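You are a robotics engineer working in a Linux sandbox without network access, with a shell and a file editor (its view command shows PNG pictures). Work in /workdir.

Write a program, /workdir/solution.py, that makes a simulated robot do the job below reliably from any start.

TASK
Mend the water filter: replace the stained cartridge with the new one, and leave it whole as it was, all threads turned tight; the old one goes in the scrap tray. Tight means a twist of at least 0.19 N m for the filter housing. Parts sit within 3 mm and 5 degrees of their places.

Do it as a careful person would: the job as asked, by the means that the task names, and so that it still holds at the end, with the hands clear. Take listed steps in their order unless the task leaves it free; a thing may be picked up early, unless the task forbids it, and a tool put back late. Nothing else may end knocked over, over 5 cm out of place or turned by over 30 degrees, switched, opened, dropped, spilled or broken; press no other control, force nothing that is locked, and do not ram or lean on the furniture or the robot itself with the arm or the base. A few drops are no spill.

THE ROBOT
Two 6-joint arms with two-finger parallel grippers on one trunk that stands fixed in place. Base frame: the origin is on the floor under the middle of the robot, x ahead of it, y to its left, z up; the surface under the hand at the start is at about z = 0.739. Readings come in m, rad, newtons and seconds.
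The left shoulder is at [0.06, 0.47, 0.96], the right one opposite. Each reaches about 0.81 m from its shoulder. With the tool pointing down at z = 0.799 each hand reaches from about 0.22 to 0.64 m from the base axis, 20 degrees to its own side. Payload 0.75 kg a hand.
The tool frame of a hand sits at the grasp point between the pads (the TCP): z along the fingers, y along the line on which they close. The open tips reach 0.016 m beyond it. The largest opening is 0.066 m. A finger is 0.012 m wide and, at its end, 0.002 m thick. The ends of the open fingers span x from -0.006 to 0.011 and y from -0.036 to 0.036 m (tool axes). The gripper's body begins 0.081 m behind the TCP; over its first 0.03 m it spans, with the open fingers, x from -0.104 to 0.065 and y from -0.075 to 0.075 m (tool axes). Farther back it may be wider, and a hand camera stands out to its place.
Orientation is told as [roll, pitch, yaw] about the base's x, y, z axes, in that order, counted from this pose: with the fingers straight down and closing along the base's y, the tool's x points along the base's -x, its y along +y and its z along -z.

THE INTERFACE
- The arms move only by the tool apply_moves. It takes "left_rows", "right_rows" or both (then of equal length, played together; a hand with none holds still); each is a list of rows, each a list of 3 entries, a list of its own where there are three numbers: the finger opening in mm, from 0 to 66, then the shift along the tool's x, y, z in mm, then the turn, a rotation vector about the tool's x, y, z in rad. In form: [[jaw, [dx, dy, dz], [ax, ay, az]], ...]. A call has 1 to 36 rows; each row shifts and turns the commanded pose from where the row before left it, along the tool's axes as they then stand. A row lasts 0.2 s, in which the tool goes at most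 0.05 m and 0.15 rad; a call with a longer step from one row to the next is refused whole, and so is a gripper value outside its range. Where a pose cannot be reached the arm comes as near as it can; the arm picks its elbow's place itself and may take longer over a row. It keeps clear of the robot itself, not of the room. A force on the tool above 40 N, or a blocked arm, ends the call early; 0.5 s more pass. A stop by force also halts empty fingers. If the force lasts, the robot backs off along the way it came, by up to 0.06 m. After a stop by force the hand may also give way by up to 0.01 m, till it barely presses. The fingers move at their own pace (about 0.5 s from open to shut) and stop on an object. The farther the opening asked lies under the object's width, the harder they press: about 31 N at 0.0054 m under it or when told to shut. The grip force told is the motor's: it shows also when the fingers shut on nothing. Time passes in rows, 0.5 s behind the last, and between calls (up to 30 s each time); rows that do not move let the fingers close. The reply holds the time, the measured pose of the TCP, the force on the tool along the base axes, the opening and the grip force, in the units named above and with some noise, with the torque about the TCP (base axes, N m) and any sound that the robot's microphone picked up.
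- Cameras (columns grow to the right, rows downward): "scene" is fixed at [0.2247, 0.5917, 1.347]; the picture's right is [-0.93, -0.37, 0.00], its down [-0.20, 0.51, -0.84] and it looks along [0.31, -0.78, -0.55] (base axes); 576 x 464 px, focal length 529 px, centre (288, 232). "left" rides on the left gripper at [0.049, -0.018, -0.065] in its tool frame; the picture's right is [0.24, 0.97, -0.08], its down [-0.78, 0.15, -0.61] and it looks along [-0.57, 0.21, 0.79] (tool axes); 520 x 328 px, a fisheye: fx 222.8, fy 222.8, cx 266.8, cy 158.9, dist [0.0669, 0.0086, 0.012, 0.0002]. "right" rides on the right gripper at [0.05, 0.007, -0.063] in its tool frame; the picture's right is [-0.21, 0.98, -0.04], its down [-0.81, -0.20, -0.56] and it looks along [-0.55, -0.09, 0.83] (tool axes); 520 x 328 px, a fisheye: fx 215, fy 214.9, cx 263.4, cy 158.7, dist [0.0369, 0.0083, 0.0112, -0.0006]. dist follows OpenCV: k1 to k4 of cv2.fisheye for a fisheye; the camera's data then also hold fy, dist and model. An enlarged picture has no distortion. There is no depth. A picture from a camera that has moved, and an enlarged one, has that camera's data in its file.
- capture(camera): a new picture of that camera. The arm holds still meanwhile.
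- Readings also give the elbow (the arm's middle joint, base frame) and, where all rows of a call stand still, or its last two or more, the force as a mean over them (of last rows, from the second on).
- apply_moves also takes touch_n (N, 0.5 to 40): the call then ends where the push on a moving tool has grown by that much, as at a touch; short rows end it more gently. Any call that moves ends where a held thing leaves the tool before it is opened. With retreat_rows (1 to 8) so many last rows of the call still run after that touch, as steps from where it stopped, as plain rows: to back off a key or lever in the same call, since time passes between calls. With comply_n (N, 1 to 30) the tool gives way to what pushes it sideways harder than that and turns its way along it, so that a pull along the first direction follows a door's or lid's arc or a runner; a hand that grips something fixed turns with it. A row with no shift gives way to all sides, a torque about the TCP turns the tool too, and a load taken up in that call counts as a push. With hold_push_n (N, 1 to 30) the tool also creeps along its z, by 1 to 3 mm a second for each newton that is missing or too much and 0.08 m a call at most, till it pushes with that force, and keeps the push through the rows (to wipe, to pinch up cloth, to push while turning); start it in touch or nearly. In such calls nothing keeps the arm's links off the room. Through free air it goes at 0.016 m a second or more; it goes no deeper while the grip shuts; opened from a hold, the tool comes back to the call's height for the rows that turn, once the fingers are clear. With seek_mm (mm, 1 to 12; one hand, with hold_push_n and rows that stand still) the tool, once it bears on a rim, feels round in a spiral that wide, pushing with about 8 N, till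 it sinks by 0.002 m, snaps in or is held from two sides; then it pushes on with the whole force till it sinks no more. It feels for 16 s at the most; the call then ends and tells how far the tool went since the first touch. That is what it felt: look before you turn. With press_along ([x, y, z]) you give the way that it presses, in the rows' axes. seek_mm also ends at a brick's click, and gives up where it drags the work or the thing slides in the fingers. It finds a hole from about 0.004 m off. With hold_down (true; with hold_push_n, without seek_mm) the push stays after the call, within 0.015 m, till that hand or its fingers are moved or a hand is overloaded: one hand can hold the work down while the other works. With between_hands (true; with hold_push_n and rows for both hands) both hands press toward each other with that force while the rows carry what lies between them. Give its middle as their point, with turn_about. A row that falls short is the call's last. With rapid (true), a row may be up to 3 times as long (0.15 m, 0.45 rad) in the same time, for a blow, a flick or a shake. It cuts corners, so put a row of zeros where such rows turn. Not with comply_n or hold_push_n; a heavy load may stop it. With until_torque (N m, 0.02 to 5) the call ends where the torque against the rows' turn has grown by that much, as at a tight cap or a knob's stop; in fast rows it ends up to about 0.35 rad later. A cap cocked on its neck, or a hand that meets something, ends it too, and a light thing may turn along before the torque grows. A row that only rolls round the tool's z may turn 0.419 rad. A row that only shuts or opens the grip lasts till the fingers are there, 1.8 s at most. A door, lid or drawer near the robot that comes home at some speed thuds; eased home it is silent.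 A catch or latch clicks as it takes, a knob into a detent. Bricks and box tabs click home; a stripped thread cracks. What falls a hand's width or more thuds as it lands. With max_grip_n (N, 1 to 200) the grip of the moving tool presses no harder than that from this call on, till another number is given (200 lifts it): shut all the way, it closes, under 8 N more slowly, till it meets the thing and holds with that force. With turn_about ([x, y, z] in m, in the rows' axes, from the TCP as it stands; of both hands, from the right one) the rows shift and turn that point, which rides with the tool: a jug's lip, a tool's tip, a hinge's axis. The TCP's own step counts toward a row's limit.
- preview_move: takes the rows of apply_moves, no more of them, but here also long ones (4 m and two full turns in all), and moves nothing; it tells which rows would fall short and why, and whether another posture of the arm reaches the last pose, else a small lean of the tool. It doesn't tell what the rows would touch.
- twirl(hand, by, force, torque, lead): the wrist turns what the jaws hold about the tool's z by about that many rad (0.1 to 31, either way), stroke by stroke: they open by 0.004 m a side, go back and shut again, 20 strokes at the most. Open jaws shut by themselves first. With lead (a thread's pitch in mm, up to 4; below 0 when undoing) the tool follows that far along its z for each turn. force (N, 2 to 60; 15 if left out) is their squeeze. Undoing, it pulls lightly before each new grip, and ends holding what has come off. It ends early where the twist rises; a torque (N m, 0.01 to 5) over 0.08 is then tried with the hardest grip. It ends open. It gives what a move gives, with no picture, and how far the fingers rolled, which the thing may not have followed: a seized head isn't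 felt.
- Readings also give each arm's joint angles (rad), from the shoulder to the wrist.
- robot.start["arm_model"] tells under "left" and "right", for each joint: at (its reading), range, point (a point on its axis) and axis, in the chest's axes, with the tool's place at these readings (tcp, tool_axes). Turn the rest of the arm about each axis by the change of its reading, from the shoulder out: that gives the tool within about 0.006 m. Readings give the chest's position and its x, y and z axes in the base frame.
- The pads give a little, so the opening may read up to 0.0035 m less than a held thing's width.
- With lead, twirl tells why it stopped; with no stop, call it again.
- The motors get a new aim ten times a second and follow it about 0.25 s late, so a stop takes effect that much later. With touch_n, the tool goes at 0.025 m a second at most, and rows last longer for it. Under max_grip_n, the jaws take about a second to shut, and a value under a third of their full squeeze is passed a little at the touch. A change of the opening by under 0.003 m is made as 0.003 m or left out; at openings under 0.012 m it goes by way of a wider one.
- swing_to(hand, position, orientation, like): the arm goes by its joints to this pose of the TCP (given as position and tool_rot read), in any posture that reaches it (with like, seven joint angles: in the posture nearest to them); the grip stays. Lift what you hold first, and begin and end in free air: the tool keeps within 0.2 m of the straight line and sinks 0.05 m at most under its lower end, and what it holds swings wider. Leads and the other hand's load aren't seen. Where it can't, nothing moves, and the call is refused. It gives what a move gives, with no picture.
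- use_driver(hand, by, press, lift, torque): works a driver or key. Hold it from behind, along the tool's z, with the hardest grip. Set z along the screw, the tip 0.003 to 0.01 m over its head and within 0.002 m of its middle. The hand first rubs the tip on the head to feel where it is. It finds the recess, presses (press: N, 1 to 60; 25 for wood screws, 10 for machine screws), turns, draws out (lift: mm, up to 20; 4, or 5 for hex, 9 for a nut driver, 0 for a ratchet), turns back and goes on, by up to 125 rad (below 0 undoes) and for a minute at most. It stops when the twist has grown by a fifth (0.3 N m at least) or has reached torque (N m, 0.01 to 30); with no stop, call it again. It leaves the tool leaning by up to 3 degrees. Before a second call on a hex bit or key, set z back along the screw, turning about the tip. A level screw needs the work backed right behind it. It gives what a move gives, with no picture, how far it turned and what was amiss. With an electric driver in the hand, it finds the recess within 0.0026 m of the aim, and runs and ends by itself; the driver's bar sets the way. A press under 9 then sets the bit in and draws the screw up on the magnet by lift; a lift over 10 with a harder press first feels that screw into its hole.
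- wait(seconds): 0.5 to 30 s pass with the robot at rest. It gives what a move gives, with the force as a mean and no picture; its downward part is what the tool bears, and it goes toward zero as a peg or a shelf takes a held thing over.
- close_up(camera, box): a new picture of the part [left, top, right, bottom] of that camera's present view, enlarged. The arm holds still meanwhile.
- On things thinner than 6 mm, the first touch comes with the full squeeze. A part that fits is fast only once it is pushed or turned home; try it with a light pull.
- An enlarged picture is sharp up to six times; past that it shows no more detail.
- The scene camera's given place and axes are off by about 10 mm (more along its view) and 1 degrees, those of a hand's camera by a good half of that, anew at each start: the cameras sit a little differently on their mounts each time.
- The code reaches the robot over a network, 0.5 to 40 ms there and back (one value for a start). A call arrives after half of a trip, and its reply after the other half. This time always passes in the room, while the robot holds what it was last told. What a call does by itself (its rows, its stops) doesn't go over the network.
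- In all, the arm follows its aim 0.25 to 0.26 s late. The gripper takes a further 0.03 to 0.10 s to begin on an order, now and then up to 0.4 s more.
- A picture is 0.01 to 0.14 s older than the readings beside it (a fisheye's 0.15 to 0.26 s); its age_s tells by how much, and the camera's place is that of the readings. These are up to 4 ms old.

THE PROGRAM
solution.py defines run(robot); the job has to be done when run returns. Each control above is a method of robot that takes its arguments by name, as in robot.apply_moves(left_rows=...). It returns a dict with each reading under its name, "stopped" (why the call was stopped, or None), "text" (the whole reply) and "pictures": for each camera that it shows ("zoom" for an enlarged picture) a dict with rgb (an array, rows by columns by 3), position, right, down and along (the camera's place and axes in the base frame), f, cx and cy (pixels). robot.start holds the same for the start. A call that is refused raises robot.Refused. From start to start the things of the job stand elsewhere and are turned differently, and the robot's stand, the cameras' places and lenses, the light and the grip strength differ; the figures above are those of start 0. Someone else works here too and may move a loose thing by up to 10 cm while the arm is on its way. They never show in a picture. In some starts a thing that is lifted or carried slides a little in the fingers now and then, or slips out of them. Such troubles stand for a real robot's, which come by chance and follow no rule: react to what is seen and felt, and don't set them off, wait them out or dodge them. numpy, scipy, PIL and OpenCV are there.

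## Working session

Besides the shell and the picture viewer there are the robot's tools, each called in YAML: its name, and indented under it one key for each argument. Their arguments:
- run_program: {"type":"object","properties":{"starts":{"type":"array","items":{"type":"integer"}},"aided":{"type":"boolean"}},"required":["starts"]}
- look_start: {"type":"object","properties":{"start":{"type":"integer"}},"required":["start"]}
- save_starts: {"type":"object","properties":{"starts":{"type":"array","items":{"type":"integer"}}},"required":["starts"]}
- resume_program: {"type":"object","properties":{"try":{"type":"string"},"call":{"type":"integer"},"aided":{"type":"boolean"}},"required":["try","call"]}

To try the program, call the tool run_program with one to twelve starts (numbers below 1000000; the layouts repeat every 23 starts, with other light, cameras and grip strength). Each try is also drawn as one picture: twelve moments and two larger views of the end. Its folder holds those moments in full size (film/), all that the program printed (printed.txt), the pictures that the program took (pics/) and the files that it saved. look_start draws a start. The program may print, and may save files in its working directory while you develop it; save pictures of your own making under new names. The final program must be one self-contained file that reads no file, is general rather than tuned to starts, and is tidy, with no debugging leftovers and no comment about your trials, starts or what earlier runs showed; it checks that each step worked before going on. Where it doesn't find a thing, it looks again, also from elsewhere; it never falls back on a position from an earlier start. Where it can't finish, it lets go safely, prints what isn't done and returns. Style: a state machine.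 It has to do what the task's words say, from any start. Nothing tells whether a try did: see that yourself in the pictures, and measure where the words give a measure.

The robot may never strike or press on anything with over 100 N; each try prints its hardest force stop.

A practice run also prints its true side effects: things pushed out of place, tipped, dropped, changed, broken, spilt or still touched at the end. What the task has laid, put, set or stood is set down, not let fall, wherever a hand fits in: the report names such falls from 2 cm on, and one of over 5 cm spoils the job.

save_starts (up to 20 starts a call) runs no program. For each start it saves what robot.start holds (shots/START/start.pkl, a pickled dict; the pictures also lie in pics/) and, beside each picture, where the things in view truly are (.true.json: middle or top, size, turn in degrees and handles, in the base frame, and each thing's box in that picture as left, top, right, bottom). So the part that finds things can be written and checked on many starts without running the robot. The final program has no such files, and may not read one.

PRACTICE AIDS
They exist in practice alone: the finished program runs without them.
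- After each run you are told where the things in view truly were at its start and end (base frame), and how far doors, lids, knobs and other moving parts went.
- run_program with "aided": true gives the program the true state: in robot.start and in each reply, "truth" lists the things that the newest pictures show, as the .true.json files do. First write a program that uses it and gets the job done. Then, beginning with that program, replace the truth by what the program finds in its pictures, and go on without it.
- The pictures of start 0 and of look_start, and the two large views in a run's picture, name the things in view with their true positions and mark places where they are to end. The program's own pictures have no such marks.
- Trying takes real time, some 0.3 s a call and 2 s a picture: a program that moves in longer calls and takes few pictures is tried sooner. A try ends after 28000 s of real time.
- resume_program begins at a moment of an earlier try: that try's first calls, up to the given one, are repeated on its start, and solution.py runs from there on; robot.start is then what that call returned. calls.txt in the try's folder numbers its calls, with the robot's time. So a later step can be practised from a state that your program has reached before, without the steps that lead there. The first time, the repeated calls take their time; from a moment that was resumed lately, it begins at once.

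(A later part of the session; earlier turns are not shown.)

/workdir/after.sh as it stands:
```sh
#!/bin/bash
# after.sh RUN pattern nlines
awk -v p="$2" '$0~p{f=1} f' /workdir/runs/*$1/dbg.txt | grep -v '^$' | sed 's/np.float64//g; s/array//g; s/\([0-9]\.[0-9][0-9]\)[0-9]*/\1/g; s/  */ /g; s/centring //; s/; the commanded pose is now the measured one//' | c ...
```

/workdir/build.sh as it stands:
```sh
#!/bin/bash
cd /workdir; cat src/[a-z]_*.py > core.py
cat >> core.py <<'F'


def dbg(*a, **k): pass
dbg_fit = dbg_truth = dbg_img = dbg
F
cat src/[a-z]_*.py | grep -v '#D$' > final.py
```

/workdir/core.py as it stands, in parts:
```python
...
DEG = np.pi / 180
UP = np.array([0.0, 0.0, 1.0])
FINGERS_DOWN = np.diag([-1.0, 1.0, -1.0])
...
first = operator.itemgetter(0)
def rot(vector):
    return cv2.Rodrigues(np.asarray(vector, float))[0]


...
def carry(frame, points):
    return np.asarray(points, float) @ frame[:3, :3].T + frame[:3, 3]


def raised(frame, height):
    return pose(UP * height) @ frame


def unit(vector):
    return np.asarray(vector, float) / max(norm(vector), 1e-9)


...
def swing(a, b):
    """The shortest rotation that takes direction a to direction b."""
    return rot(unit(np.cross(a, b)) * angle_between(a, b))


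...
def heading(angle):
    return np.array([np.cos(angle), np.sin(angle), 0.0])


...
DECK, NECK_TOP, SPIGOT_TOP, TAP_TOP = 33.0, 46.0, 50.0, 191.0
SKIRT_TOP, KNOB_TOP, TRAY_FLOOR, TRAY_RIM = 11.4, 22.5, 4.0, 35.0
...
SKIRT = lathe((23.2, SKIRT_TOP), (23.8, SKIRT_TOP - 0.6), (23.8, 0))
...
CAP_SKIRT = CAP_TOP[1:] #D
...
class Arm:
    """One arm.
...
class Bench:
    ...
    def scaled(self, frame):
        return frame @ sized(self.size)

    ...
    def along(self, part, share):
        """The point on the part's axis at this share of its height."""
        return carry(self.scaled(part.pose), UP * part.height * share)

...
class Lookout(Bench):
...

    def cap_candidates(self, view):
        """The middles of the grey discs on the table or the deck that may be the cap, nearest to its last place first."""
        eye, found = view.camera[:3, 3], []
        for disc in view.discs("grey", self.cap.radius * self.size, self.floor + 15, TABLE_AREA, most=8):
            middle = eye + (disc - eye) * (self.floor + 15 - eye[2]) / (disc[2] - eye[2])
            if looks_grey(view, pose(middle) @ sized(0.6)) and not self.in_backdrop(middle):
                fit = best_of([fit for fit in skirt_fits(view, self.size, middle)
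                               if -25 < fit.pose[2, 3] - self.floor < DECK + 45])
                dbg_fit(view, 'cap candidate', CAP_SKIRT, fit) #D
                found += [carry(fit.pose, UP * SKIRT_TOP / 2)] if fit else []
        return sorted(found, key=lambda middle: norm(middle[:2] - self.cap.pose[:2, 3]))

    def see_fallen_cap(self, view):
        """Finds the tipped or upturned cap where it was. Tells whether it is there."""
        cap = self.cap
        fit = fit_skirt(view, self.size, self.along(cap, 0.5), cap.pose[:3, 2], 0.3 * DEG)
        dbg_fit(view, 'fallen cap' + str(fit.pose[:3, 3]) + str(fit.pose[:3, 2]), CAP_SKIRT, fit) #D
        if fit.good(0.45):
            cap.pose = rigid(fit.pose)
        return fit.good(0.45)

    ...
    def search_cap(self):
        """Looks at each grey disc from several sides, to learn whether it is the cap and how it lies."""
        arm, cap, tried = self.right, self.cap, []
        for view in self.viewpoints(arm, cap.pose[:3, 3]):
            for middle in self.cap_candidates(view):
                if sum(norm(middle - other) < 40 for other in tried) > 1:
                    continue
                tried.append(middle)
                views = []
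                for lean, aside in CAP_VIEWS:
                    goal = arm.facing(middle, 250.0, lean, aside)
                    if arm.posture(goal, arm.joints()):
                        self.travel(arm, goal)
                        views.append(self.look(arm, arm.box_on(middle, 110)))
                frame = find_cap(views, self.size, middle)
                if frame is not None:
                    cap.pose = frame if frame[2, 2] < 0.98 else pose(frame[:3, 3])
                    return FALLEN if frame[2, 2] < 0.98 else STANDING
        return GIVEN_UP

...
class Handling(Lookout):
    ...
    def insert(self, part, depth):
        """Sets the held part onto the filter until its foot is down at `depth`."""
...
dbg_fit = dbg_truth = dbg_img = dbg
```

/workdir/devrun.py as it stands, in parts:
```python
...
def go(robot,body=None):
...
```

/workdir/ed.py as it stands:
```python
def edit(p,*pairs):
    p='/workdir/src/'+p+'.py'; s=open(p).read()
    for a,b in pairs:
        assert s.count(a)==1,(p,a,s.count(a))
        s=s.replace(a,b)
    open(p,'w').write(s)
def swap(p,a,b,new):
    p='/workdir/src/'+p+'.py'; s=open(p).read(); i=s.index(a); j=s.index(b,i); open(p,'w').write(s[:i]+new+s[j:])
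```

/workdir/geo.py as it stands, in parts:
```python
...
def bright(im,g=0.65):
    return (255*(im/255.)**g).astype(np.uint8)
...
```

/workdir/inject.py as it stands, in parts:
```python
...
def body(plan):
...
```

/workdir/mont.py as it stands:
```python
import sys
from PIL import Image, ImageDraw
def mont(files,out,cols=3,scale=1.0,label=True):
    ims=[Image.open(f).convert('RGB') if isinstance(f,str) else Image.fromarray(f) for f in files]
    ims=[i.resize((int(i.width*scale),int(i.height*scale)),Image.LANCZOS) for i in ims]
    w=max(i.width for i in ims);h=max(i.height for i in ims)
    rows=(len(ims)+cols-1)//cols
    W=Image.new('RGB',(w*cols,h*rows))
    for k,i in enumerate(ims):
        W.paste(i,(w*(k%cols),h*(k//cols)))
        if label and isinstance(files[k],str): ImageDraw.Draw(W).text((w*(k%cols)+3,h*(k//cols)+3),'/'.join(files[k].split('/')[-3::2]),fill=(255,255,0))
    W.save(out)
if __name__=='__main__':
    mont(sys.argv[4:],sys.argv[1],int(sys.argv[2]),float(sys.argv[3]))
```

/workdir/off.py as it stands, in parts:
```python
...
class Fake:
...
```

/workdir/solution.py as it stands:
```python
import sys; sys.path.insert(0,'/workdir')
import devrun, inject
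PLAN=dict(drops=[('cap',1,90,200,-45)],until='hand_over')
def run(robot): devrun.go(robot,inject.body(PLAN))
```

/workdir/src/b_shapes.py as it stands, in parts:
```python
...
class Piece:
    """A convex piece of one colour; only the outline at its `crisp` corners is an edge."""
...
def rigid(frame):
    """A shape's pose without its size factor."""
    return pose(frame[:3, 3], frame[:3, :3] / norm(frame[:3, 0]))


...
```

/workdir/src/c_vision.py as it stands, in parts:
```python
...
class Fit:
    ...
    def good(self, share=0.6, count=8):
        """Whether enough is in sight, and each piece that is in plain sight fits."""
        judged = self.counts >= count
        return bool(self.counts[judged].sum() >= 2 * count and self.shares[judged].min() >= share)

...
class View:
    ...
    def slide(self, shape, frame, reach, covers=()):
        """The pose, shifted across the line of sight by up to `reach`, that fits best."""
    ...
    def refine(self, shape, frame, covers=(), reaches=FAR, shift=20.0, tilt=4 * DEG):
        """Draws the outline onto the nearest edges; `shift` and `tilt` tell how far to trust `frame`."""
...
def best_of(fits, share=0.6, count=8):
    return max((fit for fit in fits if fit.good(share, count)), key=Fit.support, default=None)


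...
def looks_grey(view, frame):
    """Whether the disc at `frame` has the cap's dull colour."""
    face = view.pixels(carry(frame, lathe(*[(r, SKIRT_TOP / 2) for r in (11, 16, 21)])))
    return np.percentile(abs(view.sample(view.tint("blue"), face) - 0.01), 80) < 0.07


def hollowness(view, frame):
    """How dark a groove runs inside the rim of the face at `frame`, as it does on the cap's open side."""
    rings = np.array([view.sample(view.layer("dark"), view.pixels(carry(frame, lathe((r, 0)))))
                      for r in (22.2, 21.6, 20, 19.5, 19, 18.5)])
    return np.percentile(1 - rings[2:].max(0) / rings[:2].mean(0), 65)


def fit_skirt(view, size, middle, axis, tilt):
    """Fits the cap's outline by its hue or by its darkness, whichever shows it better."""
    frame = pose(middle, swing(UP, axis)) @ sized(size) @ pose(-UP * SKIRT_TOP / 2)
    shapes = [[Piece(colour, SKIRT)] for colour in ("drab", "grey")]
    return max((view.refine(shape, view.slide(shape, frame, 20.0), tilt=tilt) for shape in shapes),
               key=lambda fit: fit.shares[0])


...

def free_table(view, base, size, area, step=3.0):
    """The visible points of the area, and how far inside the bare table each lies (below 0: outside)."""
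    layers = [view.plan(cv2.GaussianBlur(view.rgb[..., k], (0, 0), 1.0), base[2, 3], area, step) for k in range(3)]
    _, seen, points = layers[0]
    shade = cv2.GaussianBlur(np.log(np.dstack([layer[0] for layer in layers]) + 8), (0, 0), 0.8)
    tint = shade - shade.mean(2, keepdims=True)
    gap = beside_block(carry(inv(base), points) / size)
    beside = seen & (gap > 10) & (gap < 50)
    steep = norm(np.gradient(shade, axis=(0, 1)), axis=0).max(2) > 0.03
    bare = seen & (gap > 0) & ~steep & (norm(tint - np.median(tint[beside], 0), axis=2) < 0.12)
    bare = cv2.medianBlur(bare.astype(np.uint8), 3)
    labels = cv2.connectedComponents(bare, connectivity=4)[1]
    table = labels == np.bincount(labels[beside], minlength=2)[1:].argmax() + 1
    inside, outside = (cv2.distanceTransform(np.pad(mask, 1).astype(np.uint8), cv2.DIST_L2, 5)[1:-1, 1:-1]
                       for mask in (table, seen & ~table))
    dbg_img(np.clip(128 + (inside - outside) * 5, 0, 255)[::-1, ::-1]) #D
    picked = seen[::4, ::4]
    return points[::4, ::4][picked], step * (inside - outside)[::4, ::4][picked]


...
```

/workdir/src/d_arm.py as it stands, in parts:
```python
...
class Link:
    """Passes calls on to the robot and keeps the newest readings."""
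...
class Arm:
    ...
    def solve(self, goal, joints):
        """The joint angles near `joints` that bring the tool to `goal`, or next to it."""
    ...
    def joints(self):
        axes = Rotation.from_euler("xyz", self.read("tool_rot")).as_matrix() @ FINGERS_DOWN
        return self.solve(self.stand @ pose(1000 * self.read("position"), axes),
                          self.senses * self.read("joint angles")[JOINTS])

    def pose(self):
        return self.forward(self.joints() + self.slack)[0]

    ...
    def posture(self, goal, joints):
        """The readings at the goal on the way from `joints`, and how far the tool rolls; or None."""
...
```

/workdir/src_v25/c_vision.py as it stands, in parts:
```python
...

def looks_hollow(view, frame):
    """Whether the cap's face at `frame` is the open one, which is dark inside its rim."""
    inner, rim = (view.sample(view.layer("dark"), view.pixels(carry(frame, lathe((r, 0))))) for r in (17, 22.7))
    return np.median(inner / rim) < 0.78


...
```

```bash
cd /workdir && ./after.sh 028_start124 INJECTED 16 120; ls runs/028_start124/ov | sed -n '38,50p' | tr '\n' ' '; python - <<'E'
from off import *
F=Fake('028_start124')
ims=[cv2.resize(bright(F.pics[n][2]['pictures']['zoom']['rgb'].astype(np.float32)),(300,300)) for n in range(43,48)]
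cv2.imwrite('/tmp/a.png',np.hstack(ims)[...,::-1])
E
```

```text
Trouble INJECTED drop of cap after 182 mm
 true cap [0.63, -0.12, 0.75] 12.0 167 [0.73, 0.76]
== recover 250.1
dropped cap foot [ 50. -105.22 180.38]
== search 255.9
 pic 46 cap candidate [0.92] [48] 
 pic 46 cap candidate [0.65] [48] 
 pic 51 cap [ 654.38 -125.11 710.69][ 0.07 -0.29 0.96] [0.72] [71] 
 pic 51 cap [ 639.94 -130.3 735.64][ 0.07 -0.29 0.96] [0.34] [79] 
 pic 51 cap [ 655.28 -142.33 724.22][ 0.07 -0.29 0.96] [0.41] [68] 
 pic 51 cap [ 654.22 -125.6 711.14][ 0.07 -0.29 0.96] [0.69] [71] 
 pic 51 cap [ 657.6 -121.93 720.5 ][ 0.07 -0.29 0.96] [0.59] [71] 
 hollow -0.07
found cap fallen over (([ 654.79, -126.76, 716.16]), ([ 0.07, -0.29, 0.96]))
== take_fallen 279.6
grips [('right', ((-131.3), True, Grip(share=0.6, yaw=(0.52), tilt=(-0.66), lean=0, aside=0, depth=13)))]
040.jpg 041.jpg 042.jpg 043.jpg 044.jpg 045.jpg 046.jpg 051.jpg 052.jpg 053.jpg 058.jpg 059.jpg 060.jpg 
```

View /tmp/a.png

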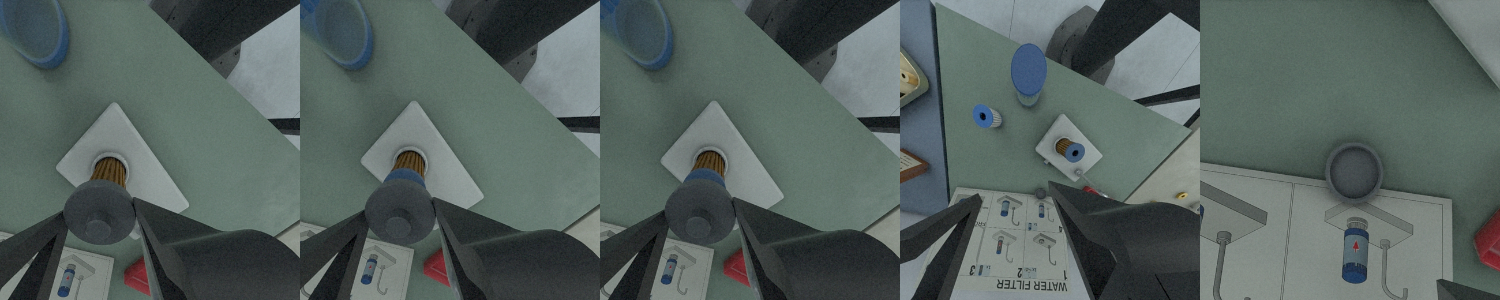

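```bash
cd /workdir && cat > t2.py <<'E'
from ed import *
swap('c_vision','def fit_skirt','def free_table','')
edit('f_cell',('''    def cap_candidates(self, view):
        """The middles of the grey discs on the table or the deck that may be the cap, nearest to its last place first."""
''','''    def fit_skirt(self, view, middle, axis, tilt):
        """Fits the loose cap's outline by its hue or by its darkness, whichever shows it better."""
        frame = self.scaled(pose(middle, swing(UP, axis))) @ pose(-UP * SKIRT_TOP / 2)
        shapes = [[Piece(colour, SKIRT)] for colour in ("drab", "grey")]
        fits = [view.refine(shape, view.slide(shape, frame, 20.0), tilt=tilt) for shape in shapes]
        for fit in fits:
            fit.shares *= -10 < carry(fit.pose, UP * SKIRT_TOP / 2)[2] - self.floor < DECK + 45
        return max(fits, key=lambda fit: fit.shares[0])

    def skirt_fits(self, view, middle):
        """The fits, at any slant, of the cap's outline near a point."""
        axes = [rot(heading(yaw * DEG) * tilt * DEG) @ UP for tilt in (33, 66) for yaw in range(0, 360, 45)]
        fits = [self.fit_skirt(view, middle, axis, 10 * DEG) for axis in [UP] + axes]
        return [fit for fit in fits if fit.good(0.55, 12) and looks_grey(view, fit.pose)]

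    def find_cap(self, views, middle):
        """The pose of the cap that explains its outlines from several sides, or None."""
        guesses = [(carry(fit.pose, UP * SKIRT_TOP / 2), unit(fit.pose[:3, 2]))
                   for view in views for fit in self.skirt_fits(view, middle)]
        trials = [[self.fit_skirt(view, *guess, 0.1 * DEG) for view in views] for guess in guesses]
        fits = max(trials, key=lambda fits: sum(fit.shares[0] for fit in fits if fit.good(0.3, 12)), default=[])
        for view, fit in zip(views, fits): dbg_fit(view, 'cap ' + str(fit.pose[:3, 3]) + str(fit.pose[:3, 2]), CAP_SKIRT, fit) #D
        seen = [(view, fit.pose) for view, fit in zip(views, fits) if fit.good(0.5, 12)]
        if len(seen) < 2 or np.ptp([frame[:3, 3] for _, frame in seen], axis=0).max() > 25:
            return None
        turned, faces = pose(UP * SKIRT_TOP, FINGERS_DOWN), []
        for view, frame in seen:
            facing = unit(frame[:3, 3] - view.camera[:3, 3]) @ frame[:3, 2]
            faces.append((abs(facing), view, frame if facing > 0 else frame @ turned))
        _, view, face = max(faces, key=first)
        return rigid(face if looks_hollow(view, face) else face @ turned)

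    def cap_candidates(self, view):
        """The middles of the grey discs that may be the cap, the nearest to its last place first."""
'''),('''                fit = best_of([fit for fit in skirt_fits(view, self.size, middle)
                               if -25 < fit.pose[2, 3] - self.floor < DECK + 45])
''','''                fit = best_of(self.skirt_fits(view, middle))
'''),('fit = fit_skirt(view, self.size, self.along(cap, 0.5)','fit = self.fit_skirt(view, self.along(cap, 0.5)'),
('frame = find_cap(views, self.size, middle)','frame = self.find_cap(views, middle)'))
edit('c_vision',('''def hollowness(view, frame):
    """How dark a groove runs inside the rim of the face at `frame`, as it does on the cap's open side."""''','''def looks_hollow(view, frame):
    """Whether a dark wall runs inside the rim of the face at `frame`, as on the cap's open side."""'''),
('rings[:2].mean(0), 65)','rings[:2].mean(0), 65) > 0.17'))
E
python t2.py; ./build.sh; cat > injsol.py <<'E'
import sys; sys.path.insert(0,'/workdir')
import devrun, inject
PLAN=dict(drops=[('housing',1,130,330,0),('housing',1,150,330,16),('housing',2,60,330,0),('housing',2,100,300,-16)])
def run(robot): devrun.go(robot,inject.body(PLAN))
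E
cp injsol.py solution.py
```

```text
(no output)
```

run_program:
  starts: [138,139,140,141,142,143,144,145]
  aided: true

```text
start 138: the program ran to its end; ended at 634 s after 473 calls; force stops 0; side effects: none; picture: runs/029_start138/film.png
truly, at the start (base frame, m): new cartridge middle [0.537, -0.31, 0.793], turned -6.0 degrees; centring cap middle [0.458, -0.142, 0.882], turned -104.0 degrees; filter housing middle [0.458, -0.142, 0.838], turned -104.0 degrees; stained cartridge middle [0.458, -0.142, 0.826], turned -104.0 degrees; scrap top [0.566, 0.132, 0.743], turned -92.0 degrees; water filter middle [0.481, -0.087, 0.835], turned -104.0 degrees; scrap tray middle [0.566, 0.132, 0.757], turned -92.0 degrees
truly, at the end (base frame, m): new cartridge middle [0.458, -0.142, 0.826], turned 14.0 degrees; centring cap middle [0.457, -0.142, 0.882], turned -104.0 degrees; filter housing middle [0.458, -0.142, 0.838], turned 138.0 degrees; stained cartridge middle [0.545, 0.131, 0.763], turned -2.0 degrees; scrap top [0.566, 0.132, 0.743], turned -92.0 degrees; water filter middle [0.481, -0.087, 0.835], turned -104.0 degrees; top nut middle [0.442, 0.422, 0.749], turned -125.0 degrees; scrap tray middle [0.566, 0.132, 0.757], turned -92.0 degrees; thrust collar middle [0.505, 0.472, 0.745], turned -133.0 degrees; ring burr middle [0.433, 0.535, 0.75], turned -41.0 degrees; crank grip middle [0.603, 0.41, 0.757], turned -73.0 degrees
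hand_over: the right arm was stopped: stopped in row 4 (right hand): the held thing left the tool; the commanded pose is now the measured one
fit_housing: INJECTED drop of housing after 206 mm
The housing is tightened with 0.37 N m.
END True ['in the tray', 'on the filter', 'on the filter', 'on the filter']

start 139: the program ran to its end; ended at 241 s after 162 calls; force stops 0; side effects: wf housing on the floor; picture: runs/029_start139/film.png
truly, at the start (base frame, m): new cartridge middle [0.459, -0.2, 0.796], turned -101.0 degrees; filter housing middle [0.463, -0.072, 0.842], turned -92.0 degrees; stained cartridge middle [0.463, -0.072, 0.83], turned -92.0 degrees; scrap top [0.447, 0.217, 0.746], turned -90.0 degrees; scrap tray middle [0.447, 0.217, 0.76], turned -90.0 degrees; water filter middle [0.474, -0.012, 0.839], turned -92.0 degrees
truly, at the end (base frame, m): new cartridge middle [0.526, -0.247, 0.762], turned -125.0 degrees; centring cap middle [0.463, -0.074, 0.889], turned -94.0 degrees; filter housing middle [0.281, -0.05, 0.032], turned -1.0 degrees; stained cartridge middle [0.462, -0.074, 0.83], turned -95.0 degrees; scrap top [0.447, 0.217, 0.746], turned -90.0 degrees; scrap tray middle [0.447, 0.217, 0.76], turned -90.0 degrees; top nut middle [0.439, 0.468, 0.751], turned -78.0 degrees; water filter middle [0.474, -0.014, 0.839], turned -93.0 degrees; sample bag middle [0.568, -0.51, 0.827]; thrust collar middle [0.45, 0.539, 0.747], turned -39.0 degrees
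park: INJECTED drop of housing after 181 mm
END False ['on the filter', 'standing on the table', 'on the filter', 'not found or out of reach']

start 140: the program ran to its end; ended at 681 s after 535 calls; force stops 0; side effects: none; picture: runs/029_start140/film.png
truly, at the start (base frame, m): new cartridge middle [0.56, -0.259, 0.79], turned -85.0 degrees; filter housing middle [0.45, -0.116, 0.835], turned -67.0 degrees; stained cartridge middle [0.45, -0.116, 0.823], turned -67.0 degrees; scrap top [0.432, 0.159, 0.741], turned -95.0 degrees; scrap tray middle [0.432, 0.159, 0.755], turned -95.0 degrees; water filter middle [0.434, -0.058, 0.832], turned -67.0 degrees
truly, at the end (base frame, m): new cartridge middle [0.451, -0.116, 0.823], turned -65.0 degrees; filter housing middle [0.451, -0.116, 0.835], turned 83.0 degrees; stained cartridge middle [0.434, 0.16, 0.76], turned -4.0 degrees; scrap top [0.432, 0.159, 0.741], turned -95.0 degrees; top nut middle [0.378, 0.392, 0.746], turned -107.0 degrees; scrap tray middle [0.432, 0.159, 0.755], turned -95.0 degrees; water filter middle [0.435, -0.058, 0.832], turned -67.0 degrees; crank grip middle [0.428, 0.457, 0.756], turned -120.0 degrees; thrust collar middle [0.354, 0.514, 0.742], turned -145.0 degrees
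survey: the views of the filter do not agree
survey: the views of the filter do not agree
survey: the views of the filter do not agree
survey: the views of the filter do not agree
park: INJECTED drop of housing after 163 mm
The housing is tightened with 0.38 N m.
END True ['in the tray', 'on the filter', 'on the filter', 'on the filter']

start 141: the program ran to its end; ended at 612 s after 473 calls; force stops 0; side effects: none; picture: runs/029_start141/film.png
truly, at the start (base frame, m): new cartridge middle [0.281, -0.22, 0.786], turned -78.0 degrees; filter housing middle [0.371, -0.132, 0.831], turned -92.0 degrees; stained cartridge middle [0.371, -0.132, 0.819], turned -92.0 degrees; scrap top [0.489, 0.16, 0.737], turned -81.0 degrees; water filter middle [0.381, -0.073, 0.828], turned -92.0 degrees; leaflet middle [0.613, -0.211, 0.858], turned -88.0 degrees; scrap tray middle [0.489, 0.16, 0.751], turned -81.0 degrees; sample bag middle [0.481, -0.574, 0.821]
truly, at the end (base frame, m): new cartridge middle [0.372, -0.132, 0.819], turned -80.0 degrees; filter housing middle [0.372, -0.132, 0.831], turned -121.0 degrees; stained cartridge middle [0.479, 0.154, 0.756], turned 9.0 degrees; scrap top [0.489, 0.16, 0.737], turned -81.0 degrees; water filter middle [0.382, -0.073, 0.828], turned -92.0 degrees; scrap tray middle [0.489, 0.16, 0.751], turned -81.0 degrees; top nut middle [0.456, 0.4, 0.741], turned -82.0 degrees; leaflet middle [0.613, -0.211, 0.858], turned -88.0 degrees; thrust collar middle [0.378, 0.448, 0.738], turned -84.0 degrees; crank grip middle [0.5, 0.492, 0.752], turned -98.0 degrees; sample bag middle [0.481, -0.574, 0.821]
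fit_housing: INJECTED drop of housing after 248 mm
The housing is tightened with 0.38 N m.
END True ['in the tray', 'on the filter', 'on the filter', 'on the filter']

start 142: the program ran to its end; ended at 751 s after 635 calls; force stops 0; side effects: none; picture: runs/029_start142/film.png
truly, at the start (base frame, m): new cartridge middle [0.551, -0.317, 0.797], turned -87.0 degrees; filter housing middle [0.43, -0.136, 0.847], turned -104.0 degrees; stained cartridge middle [0.43, -0.136, 0.833], turned -104.0 degrees; scrap top [0.546, 0.155, 0.742], turned -92.0 degrees; water filter middle [0.455, -0.074, 0.843], turned -104.0 degrees; scrap tray middle [0.546, 0.155, 0.756], turned -92.0 degrees; sample bag middle [0.554, -0.589, 0.817]
truly, at the end (base frame, m): new cartridge middle [0.43, -0.136, 0.833], turned -62.0 degrees; centring cap middle [0.429, -0.135, 0.897], turned -105.0 degrees; filter housing middle [0.582, -0.376, 0.77], turned 90.0 degrees; stained cartridge middle [0.54, 0.155, 0.764], turned -1.0 degrees; scrap top [0.546, 0.155, 0.742], turned -92.0 degrees; water filter middle [0.455, -0.074, 0.843], turned -104.0 degrees; scrap tray middle [0.546, 0.155, 0.756], turned -92.0 degrees; top nut middle [0.539, 0.444, 0.747], turned -51.0 degrees
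survey_tray: the tray is not found
survey_tray: the tray is not found
survey_tray: the tray is not found
survey_tray: the tray is not found
fit_housing: INJECTED drop of housing after 159 mm
park: the right arm cannot reach [ 325. -281. 1012.]
park: the right arm cannot reach [ 325. -281. 1012.]
park: the right arm cannot reach [ 325. -281. 1012.]
park: the right arm cannot reach [ 325. -281. 1012.]
park: the right arm cannot reach [ 325. -281. 1012.]
park: the right arm cannot reach [ 325. -281. 1012.]
park: the right arm cannot reach [ 325. -281. 1012.]
park: the right arm cannot reach [ 325. -281. 1012.]
park: the right arm cannot reach [ 325. -281. 1012.]
park: the right arm cannot reach [ 325. -281. 1012.]
park: the right arm cannot reach [ 325. -281. 1012.]
END False ['in the tray', 'on the filter', 'on the filter', 'fallen over']

start 143: the program ran to its end; ended at 487 s after 366 calls; force stops 0; side effects: none; picture: runs/029_start143/film.png
truly, at the start (base frame, m): new cartridge middle [0.459, -0.221, 0.79], turned 56.0 degrees; filter housing middle [0.382, -0.095, 0.839], turned -102.0 degrees; stained cartridge middle [0.382, -0.095, 0.826], turned -102.0 degrees; scrap top [0.443, 0.188, 0.735], turned -79.0 degrees; scrap tray middle [0.443, 0.188, 0.748], turned -79.0 degrees; water filter middle [0.405, -0.033, 0.835], turned -102.0 degrees; sample bag middle [0.568, -0.5, 0.818]; leaflet middle [0.666, 0.066, 0.866], turned -93.0 degrees; sample bag middle [0.55, -0.622, 0.818]
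truly, at the end (base frame, m): new cartridge middle [0.383, -0.094, 0.826], turned 73.0 degrees; centring cap middle [0.383, -0.094, 0.888], turned -102.0 degrees; filter housing middle [0.69, -0.268, 0.763], turned 108.0 degrees; stained cartridge middle [0.434, 0.184, 0.757], turned 11.0 degrees; scrap top [0.443, 0.188, 0.735], turned -79.0 degrees; scrap tray middle [0.443, 0.188, 0.748], turned -79.0 degrees; water filter middle [0.405, -0.033, 0.835], turned -102.0 degrees; top nut middle [0.324, 0.479, 0.741], turned -67.0 degrees; sample bag middle [0.568, -0.5, 0.818]; thrust collar middle [0.321, 0.538, 0.737], turned -76.0 degrees
fit_housing: INJECTED drop of housing after 122 mm
END False ['in the tray', 'on the filter', 'on the filter', 'not found or out of reach']

start 144: the program ran to its end; ended at 284 s after 204 calls; force stops 0; side effects: none; picture: runs/029_start144/film.png
truly, at the start (base frame, m): new cartridge middle [0.42, -0.335, 0.789], turned -47.0 degrees; filter housing middle [0.458, -0.097, 0.834], turned -90.0 degrees; stained cartridge middle [0.458, -0.097, 0.822], turned -90.0 degrees; scrap top [0.62, 0.221, 0.74], turned -95.0 degrees; water filter middle [0.466, -0.037, 0.831], turned -90.0 degrees; scrap tray middle [0.62, 0.221, 0.753], turned -95.0 degrees; leaflet middle [0.7, -0.127, 0.863], turned -76.0 degrees
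truly, at the end (base frame, m): new cartridge middle [0.42, -0.335, 0.789], turned -47.0 degrees; centring cap middle [0.458, -0.096, 0.879], turned -85.0 degrees; filter housing middle [0.326, -0.229, 0.801], turned -166.0 degrees; stained cartridge middle [0.457, -0.097, 0.822], turned -88.0 degrees; scrap top [0.62, 0.221, 0.74], turned -95.0 degrees; water filter middle [0.466, -0.037, 0.831], turned -90.0 degrees; leaflet middle [0.703, -0.126, 0.863], turned -76.0 degrees; crank grip middle [0.526, 0.47, 0.755], turned -114.0 degrees
park: INJECTED drop of housing after 318 mm
park: the right arm cannot reach [ 317. -179.  924.]
take_cap: the right arm cannot reach [ 314. -160.  924.]
take_cap: the right arm cannot reach [ 314. -160.  924.]
take_cap: the right arm cannot reach [ 314. -160.  924.]
take_cap: the right arm cannot reach [ 314. -160.  924.]
take_cap: the right arm cannot reach [ 314. -160.  924.]
take_cap: the right arm cannot reach [ 314. -160.  924.]
take_cap: the right arm cannot reach [ 314. -160.  924.]
take_cap: the right arm cannot reach [ 314. -160.  924.]
take_cap: the right arm cannot reach [ 314. -160.  924.]
take_cap: the right arm cannot reach [ 314. -160.  924.]
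take_cap: the right arm cannot reach [ 314. -160.  924.]
take_cap: the right arm cannot reach [ 314. -160.  924.]
withdraw: the right arm cannot reach [ 314. -160.  924.]
withdraw: the right arm cannot reach [ 314. -160.  924.]
withdraw: the right arm cannot reach [ 314. -160.  924.]
withdraw: the right arm cannot reach [ 314. -160.  924.]
END False ['on the filter', 'standing on the table', 'on the filter', 'standing on the table']

start 145: the program ran to its end; ended at 579 s after 438 calls; force stops 0; side effects: none; picture: runs/029_start145/film.png
truly, at the start (base frame, m): new cartridge middle [0.457, -0.209, 0.792], turned 117.0 degrees; filter housing middle [0.414, -0.119, 0.836], turned -86.0 degrees; stained cartridge middle [0.414, -0.119, 0.824], turned -86.0 degrees; scrap top [0.497, 0.196, 0.744], turned -82.0 degrees; water filter middle [0.417, -0.06, 0.833], turned -86.0 degrees; sample bag middle [0.638, -0.553, 0.822]; caddy shelf middle [0.406, -0.603, 0.757], turned -115.0 degrees; scrap tray middle [0.497, 0.196, 0.758], turned -82.0 degrees
truly, at the end (base frame, m): new cartridge middle [0.414, -0.119, 0.824], turned 102.0 degrees; filter housing middle [0.414, -0.119, 0.836], turned -168.0 degrees; stained cartridge middle [0.489, 0.192, 0.764], turned 8.0 degrees; scrap top [0.497, 0.196, 0.744], turned -82.0 degrees; water filter middle [0.417, -0.06, 0.833], turned -86.0 degrees; scrap tray middle [0.497, 0.196, 0.758], turned -82.0 degrees; top nut middle [0.438, 0.416, 0.749], turned -59.0 degrees; thrust collar middle [0.413, 0.509, 0.745], turned -60.0 degrees; crank grip middle [0.489, 0.497, 0.758], turned -96.0 degrees
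park: INJECTED drop of housing after 324 mm
The housing is tightened with 0.38 N m.
END True ['in the tray', 'on the filter', 'on the filter', 'on the filter']
```

```bash
cd /workdir && ./after.sh 029_start140 "== survey" 26 120 | grep -v true; grep -n "search\|tray\|== " runs/029_start142/dbg.txt | head -24 | cut -c1-150
```

```text
== survey 0.0
camera right 0.94 [ 45.7 15.33 -69.61]
 pic 1 survey [1. 0. 0.75] [25 0 77] 
calibration worst 0.66
 pic 2 survey [1. 0. 0.97] [ 32 0 127] 
calibration worst 4.19
 pic 3 survey [1. 0. 0.96] [ 34 0 156] 
calibration worst 9.22
Trouble the views of the filter do not agree
== recover 13.2
== survey 18.9
 pic 4 survey [1. 0. 0.72] [27 0 95] 
calibration worst 0.50
 pic 5 survey [1. 0. 0.96] [ 32 0 130] 
calibration worst 2.58
 pic 6 survey [1. 0. 0.96] [ 35 0 151] 
calibration worst 6.33
Trouble the views of the filter do not agree
== recover 29.3
== survey 34.9
 pic 7 survey [1. 0. 0.71] [27 0 82] 
3:== survey 0.0
21:   true scrap tray [0.546, 0.155, 0.756] -92.0 0 [0.738, 0.774]
23:== survey_tray 24.3
30:Trouble the tray is not found
33:== recover 79.3
35:== survey_tray 84.4
41:Trouble the tray is not found
43:== recover 134.7
45:== survey_tray 139.8
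51:Trouble the tray is not found
53:== recover 190.3
55:== survey_tray 195.6
61:Trouble the tray is not found
63:== recover 246.4
65:== survey_tray 251.5
71:tray [538.36 165.3  732.47] 88.49256896972656 (175.7286376953125, 118.01176452636719, np.True_)
73:== unscrew 295.1
83:== unscrew 321.8
96:== unscrew 353.4
106:== take_housing 379.7
146:== park 431.6
153:== take_cap 450.9
172:== park 475.0
179:== hand_over 493.6
```

```bash
cd /workdir && grep -h "calibration worst\|^base\|^camera" runs/029_start140/dbg.txt | tail -12 | cut -c1-120 | tr '\n' ';'; echo; grep -h "^camera right" runs/02[1-9]*/dbg.txt | sort -u | awk '{printf "%.2f %s %s %s %s\n",$3,$4,$5,$6,$7}' | sort | tr '\n' ';' | cut -c1-1500; python - <<'E'
from off import *
F=Fake('029_start142')
ims=[cv2.resize(bright(F.pics[n][2]['pictures']['zoom']['rgb'].astype(np.float32)),(520,274)) for n in range(11,17)]
G=Fake('029_start140')
a=[cv2.resize(cv2.imread(f'runs/029_start140/ov/{n:03d}.jpg')[...,::-1],(520,400)) for n in (2,3)]+[cv2.resize(bright(G.pics[0][2]['pictures']['zoom']['rgb'].astype(np.float32)),(520,400))]
cv2.imwrite('/tmp/a.png',np.vstack([np.hstack(ims[:3]),np.hstack(ims[3:]),np.hstack(a)])[...,::-1])
E
```

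```text
calibration worst 7.487082228517159;calibration worst 0.5689917073340343;calibration worst 3.383833696631555;calibration worst 7.911702075258883;calibration worst 0.3710931305755255;calibration worst 0.43633723192245677;calibration worst 0.6127726222071221;calibration worst 0.8493583433991388;calibration worst 0.9506779349990112;base [ 455.43 -117.23  734.37] 0.9928118004521641 [-0.    0.79 -0.32 -0.88 -0.95 -0.09];camera left 0.9765625 [ 50.43 -11.96 -73.12];calibration worst 0.7242968732593217;
0.93 [ 46.09 13.17 -56.91];0.94 [ 51.26 12.03 -69.24];0.94 [ 51.88 23.28 -70.21];0.95 [ 40.57 21.36 -64.7;0.95 [ 40.91 10.39 -62.25];0.95 [ 42.33 22.08 -60.08];0.95 [ 42.33 22.15 -60.08];0.95 [ 45.7 15.33 -69.61];0.95 [ 47.21 15.28 -66.18];0.95 [ 50.52 16.8 -61.38];0.95 [ 54.63 7.55 -68.75];0.96 [ 45.34 12.86 -64.38];0.96 [ 46.65 15.56 -69.2;0.96 [ 50.02 16.06 -79.71];0.97 [ 40.94 10.35 -62.23];0.97 [ 40.96 10.37 -62.21];0.97 [ 46.67 15.56 -69.2;0.97 [ 46.68 15.52 -69.21];0.97 [ 47.57 13.51 -65.16];0.97 [ 49.13 10.57 -67.76];0.97 [ 49.6 6.66 -72.41];0.97 [ 50.02 17.54 -65.84];0.97 [ 53.25 10.48 -64.33];0.97 [ 53.98 8.17 -67.4;0.97 [ 54.02 8.16 -67.38];0.98 [ 39.19 8.84 -59.83];0.98 [ 49.23 11.87 -60.71];0.98 [ 51.78 17.78 -68.9;0.98 [ 53.37 14.62 -58.73];0.98 [ 53.37 14.71 -58.67];0.98 [ 53.37 14.73 -58.67];0.99 [ 46.53 13.72 -63.02];0.99 [ 47.82 11.97 -63.9;0.99 [ 48.89 13.95 -63.2;0.99 [ 51.75 17.81 -68.92];0.99 [ 61.36 16.35 -64.93];1.00 [ 53.91 19.77 -78.21];1.00 [ 55.89 6.67 -74.12];
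```

View /tmp/a.png

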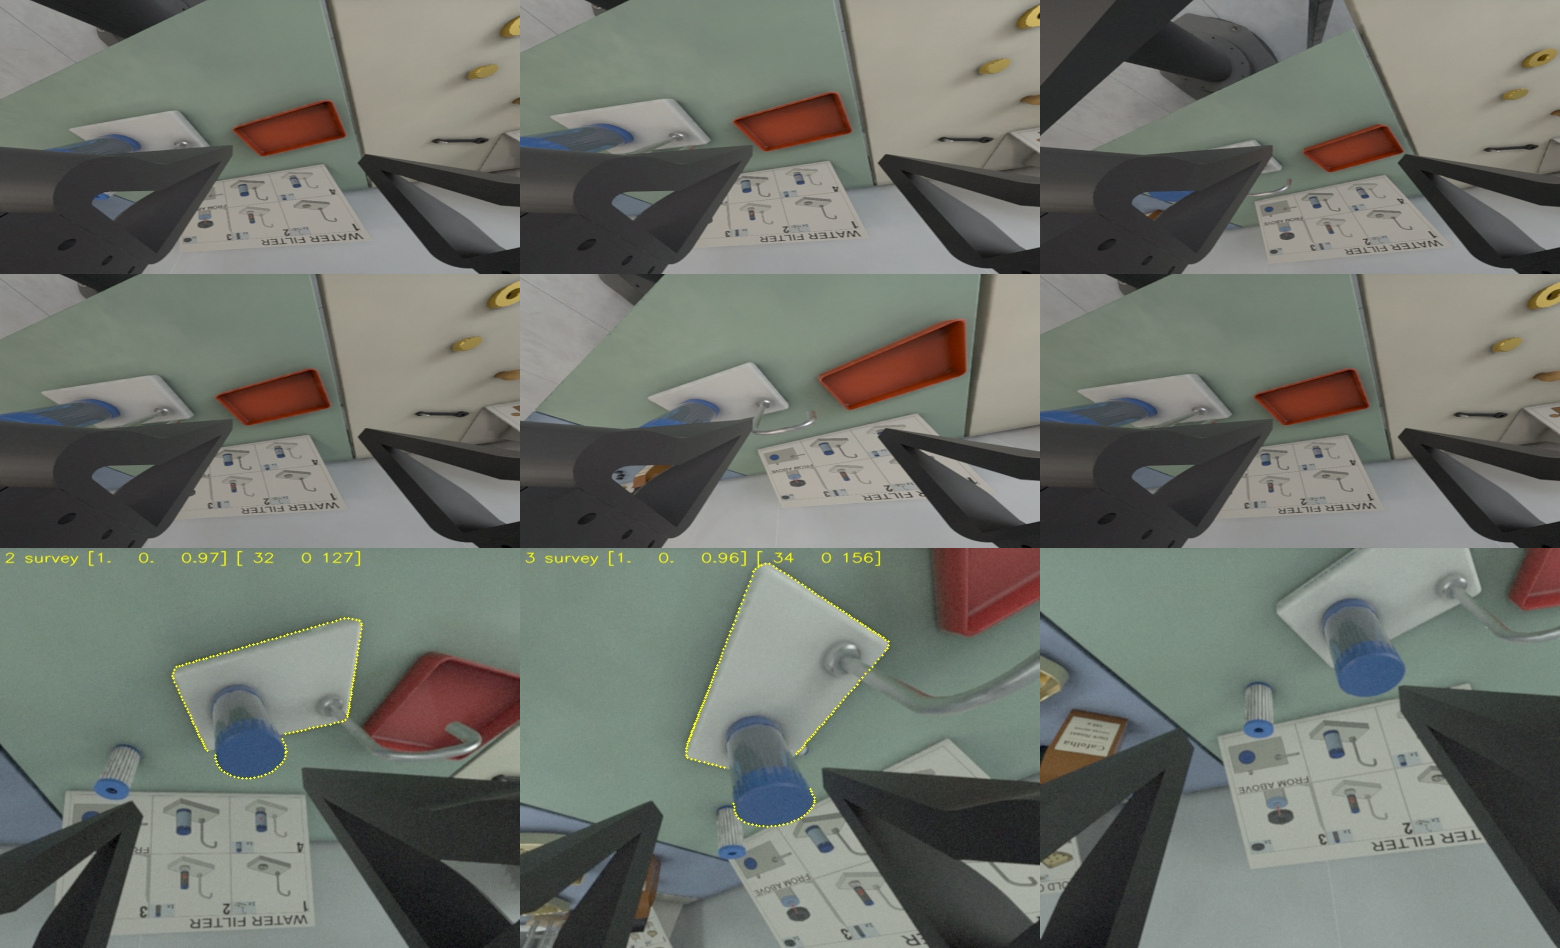

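```bash
cd /workdir && grep -h "calibration worst" runs/02[1-8]*/dbg.txt | awk '{printf "%.1f\n",$3}' | sort -n | uniq -c | tail -12 | tr '\n' ';'; echo; grep -h "^stand" runs/029_start14[24]/dbg.txt | uniq | cut -c1-200 | head -3; python - <<'E'
from off import *
for run in ('029_start144',):
    F=Fake(run); L=Link(F); a=Arm(L,'right'); L.readings.update(F.log[-1][2]); h=a.pose(); j=a.joints(); print(h,j)
    for dz in (0,20,40,60,80,100): print(dz,a.solve(raised(h,dz),j), a.posture(raised(h,dz),j) is not None)
E
```

```text
     31 0.5;     25 0.6;     24 0.7;     28 0.8;     36 0.9;     23 1.0;     14 1.1;      5 1.2;      8 1.5;     14 1.6;      1 1.7;      3 1.8;
stand 4.646107526512948 [ 325.02 -280.91  812.9 ] (array([ 0.26,  0.96,  1.5 ,  0.61,  1.96, -2.69]), np.float64(-2.82416431380944))
stand 4.646107526512948 [ 325.02 -280.91  812.9 ] (array([ 0.26,  0.96,  1.5 ,  0.61,  1.96, -2.69]), np.float64(-2.824153771663219))
stand 4.646107526512948 [ 325.02 -280.91  812.9 ] (array([ 0.26,  0.96,  1.5 ,  0.61,  1.96, -2.69]), np.float64(-2.824157889153806))
[[  -0.01    0.98    0.19  309.2 ]
 [   0.15    0.19   -0.97 -160.  ]
 [  -0.99    0.01   -0.15  806.  ]
 [   0.      0.      0.      1.  ]] [ 1.17  1.21  0.98 -0.74  2.19  2.57]
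0 [ 1.17  1.21  0.98 -0.74  2.19  2.57] True
20 [ 1.17  1.16  1.01 -0.75  2.2   2.55] False
40 [ 1.17  1.11  1.04 -0.76  2.22  2.53] False
60 [ 1.17  1.06  1.06 -0.77  2.24  2.51] False
80 [ 1.17  1.02  1.08 -0.79  2.26  2.49] False
100 [ 1.17  0.98  1.09 -0.81  2.28  2.46] False
```

```bash
cd /workdir && ./after.sh 029_start143 INJECTED 22 150; python -c "
from mont import mont
import glob
mont([sorted(glob.glob('runs/029_start143/ov/*'))[-1],sorted(glob.glob('runs/029_start143/ov/*'))[-2]],'/tmp/a.png',2,1,False)"
```

```text
Trouble INJECTED drop of housing after 122 mm
 true filter housing [0.69, -0.26, 0.76] 108.0 90 [0.72, 0.80]
== recover 444.8
dropped housing foot [ 173.44 -215.71 103.16]
== search 450.5
 pic 81 search NONE
 pic 81 lying housing NONE
 pic 81 top housingFalse [0.28] [29] 
 pic 81 top housingFalse [0.37] [27] 
 pic 81 top housingFalse [0.22] [27] 
 pic 81 top housingFalse [0.38] [29] 
 pic 82 search NONE
 pic 82 lying housing NONE
 pic 82 top housingFalse [0.25] [28] 
 pic 82 top housingFalse [0.44] [27] 
 pic 82 top housingFalse [0.22] [27] 
 pic 82 top housingFalse [0.18] [22] 
 pic 83 search NONE
 pic 83 lying housing NONE
 pic 83 top housingFalse [0.3] [27] 
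 pic 83 top housingFalse [0.13] [15] 
 pic 83 top housingFalse [0.23] [30] 
```

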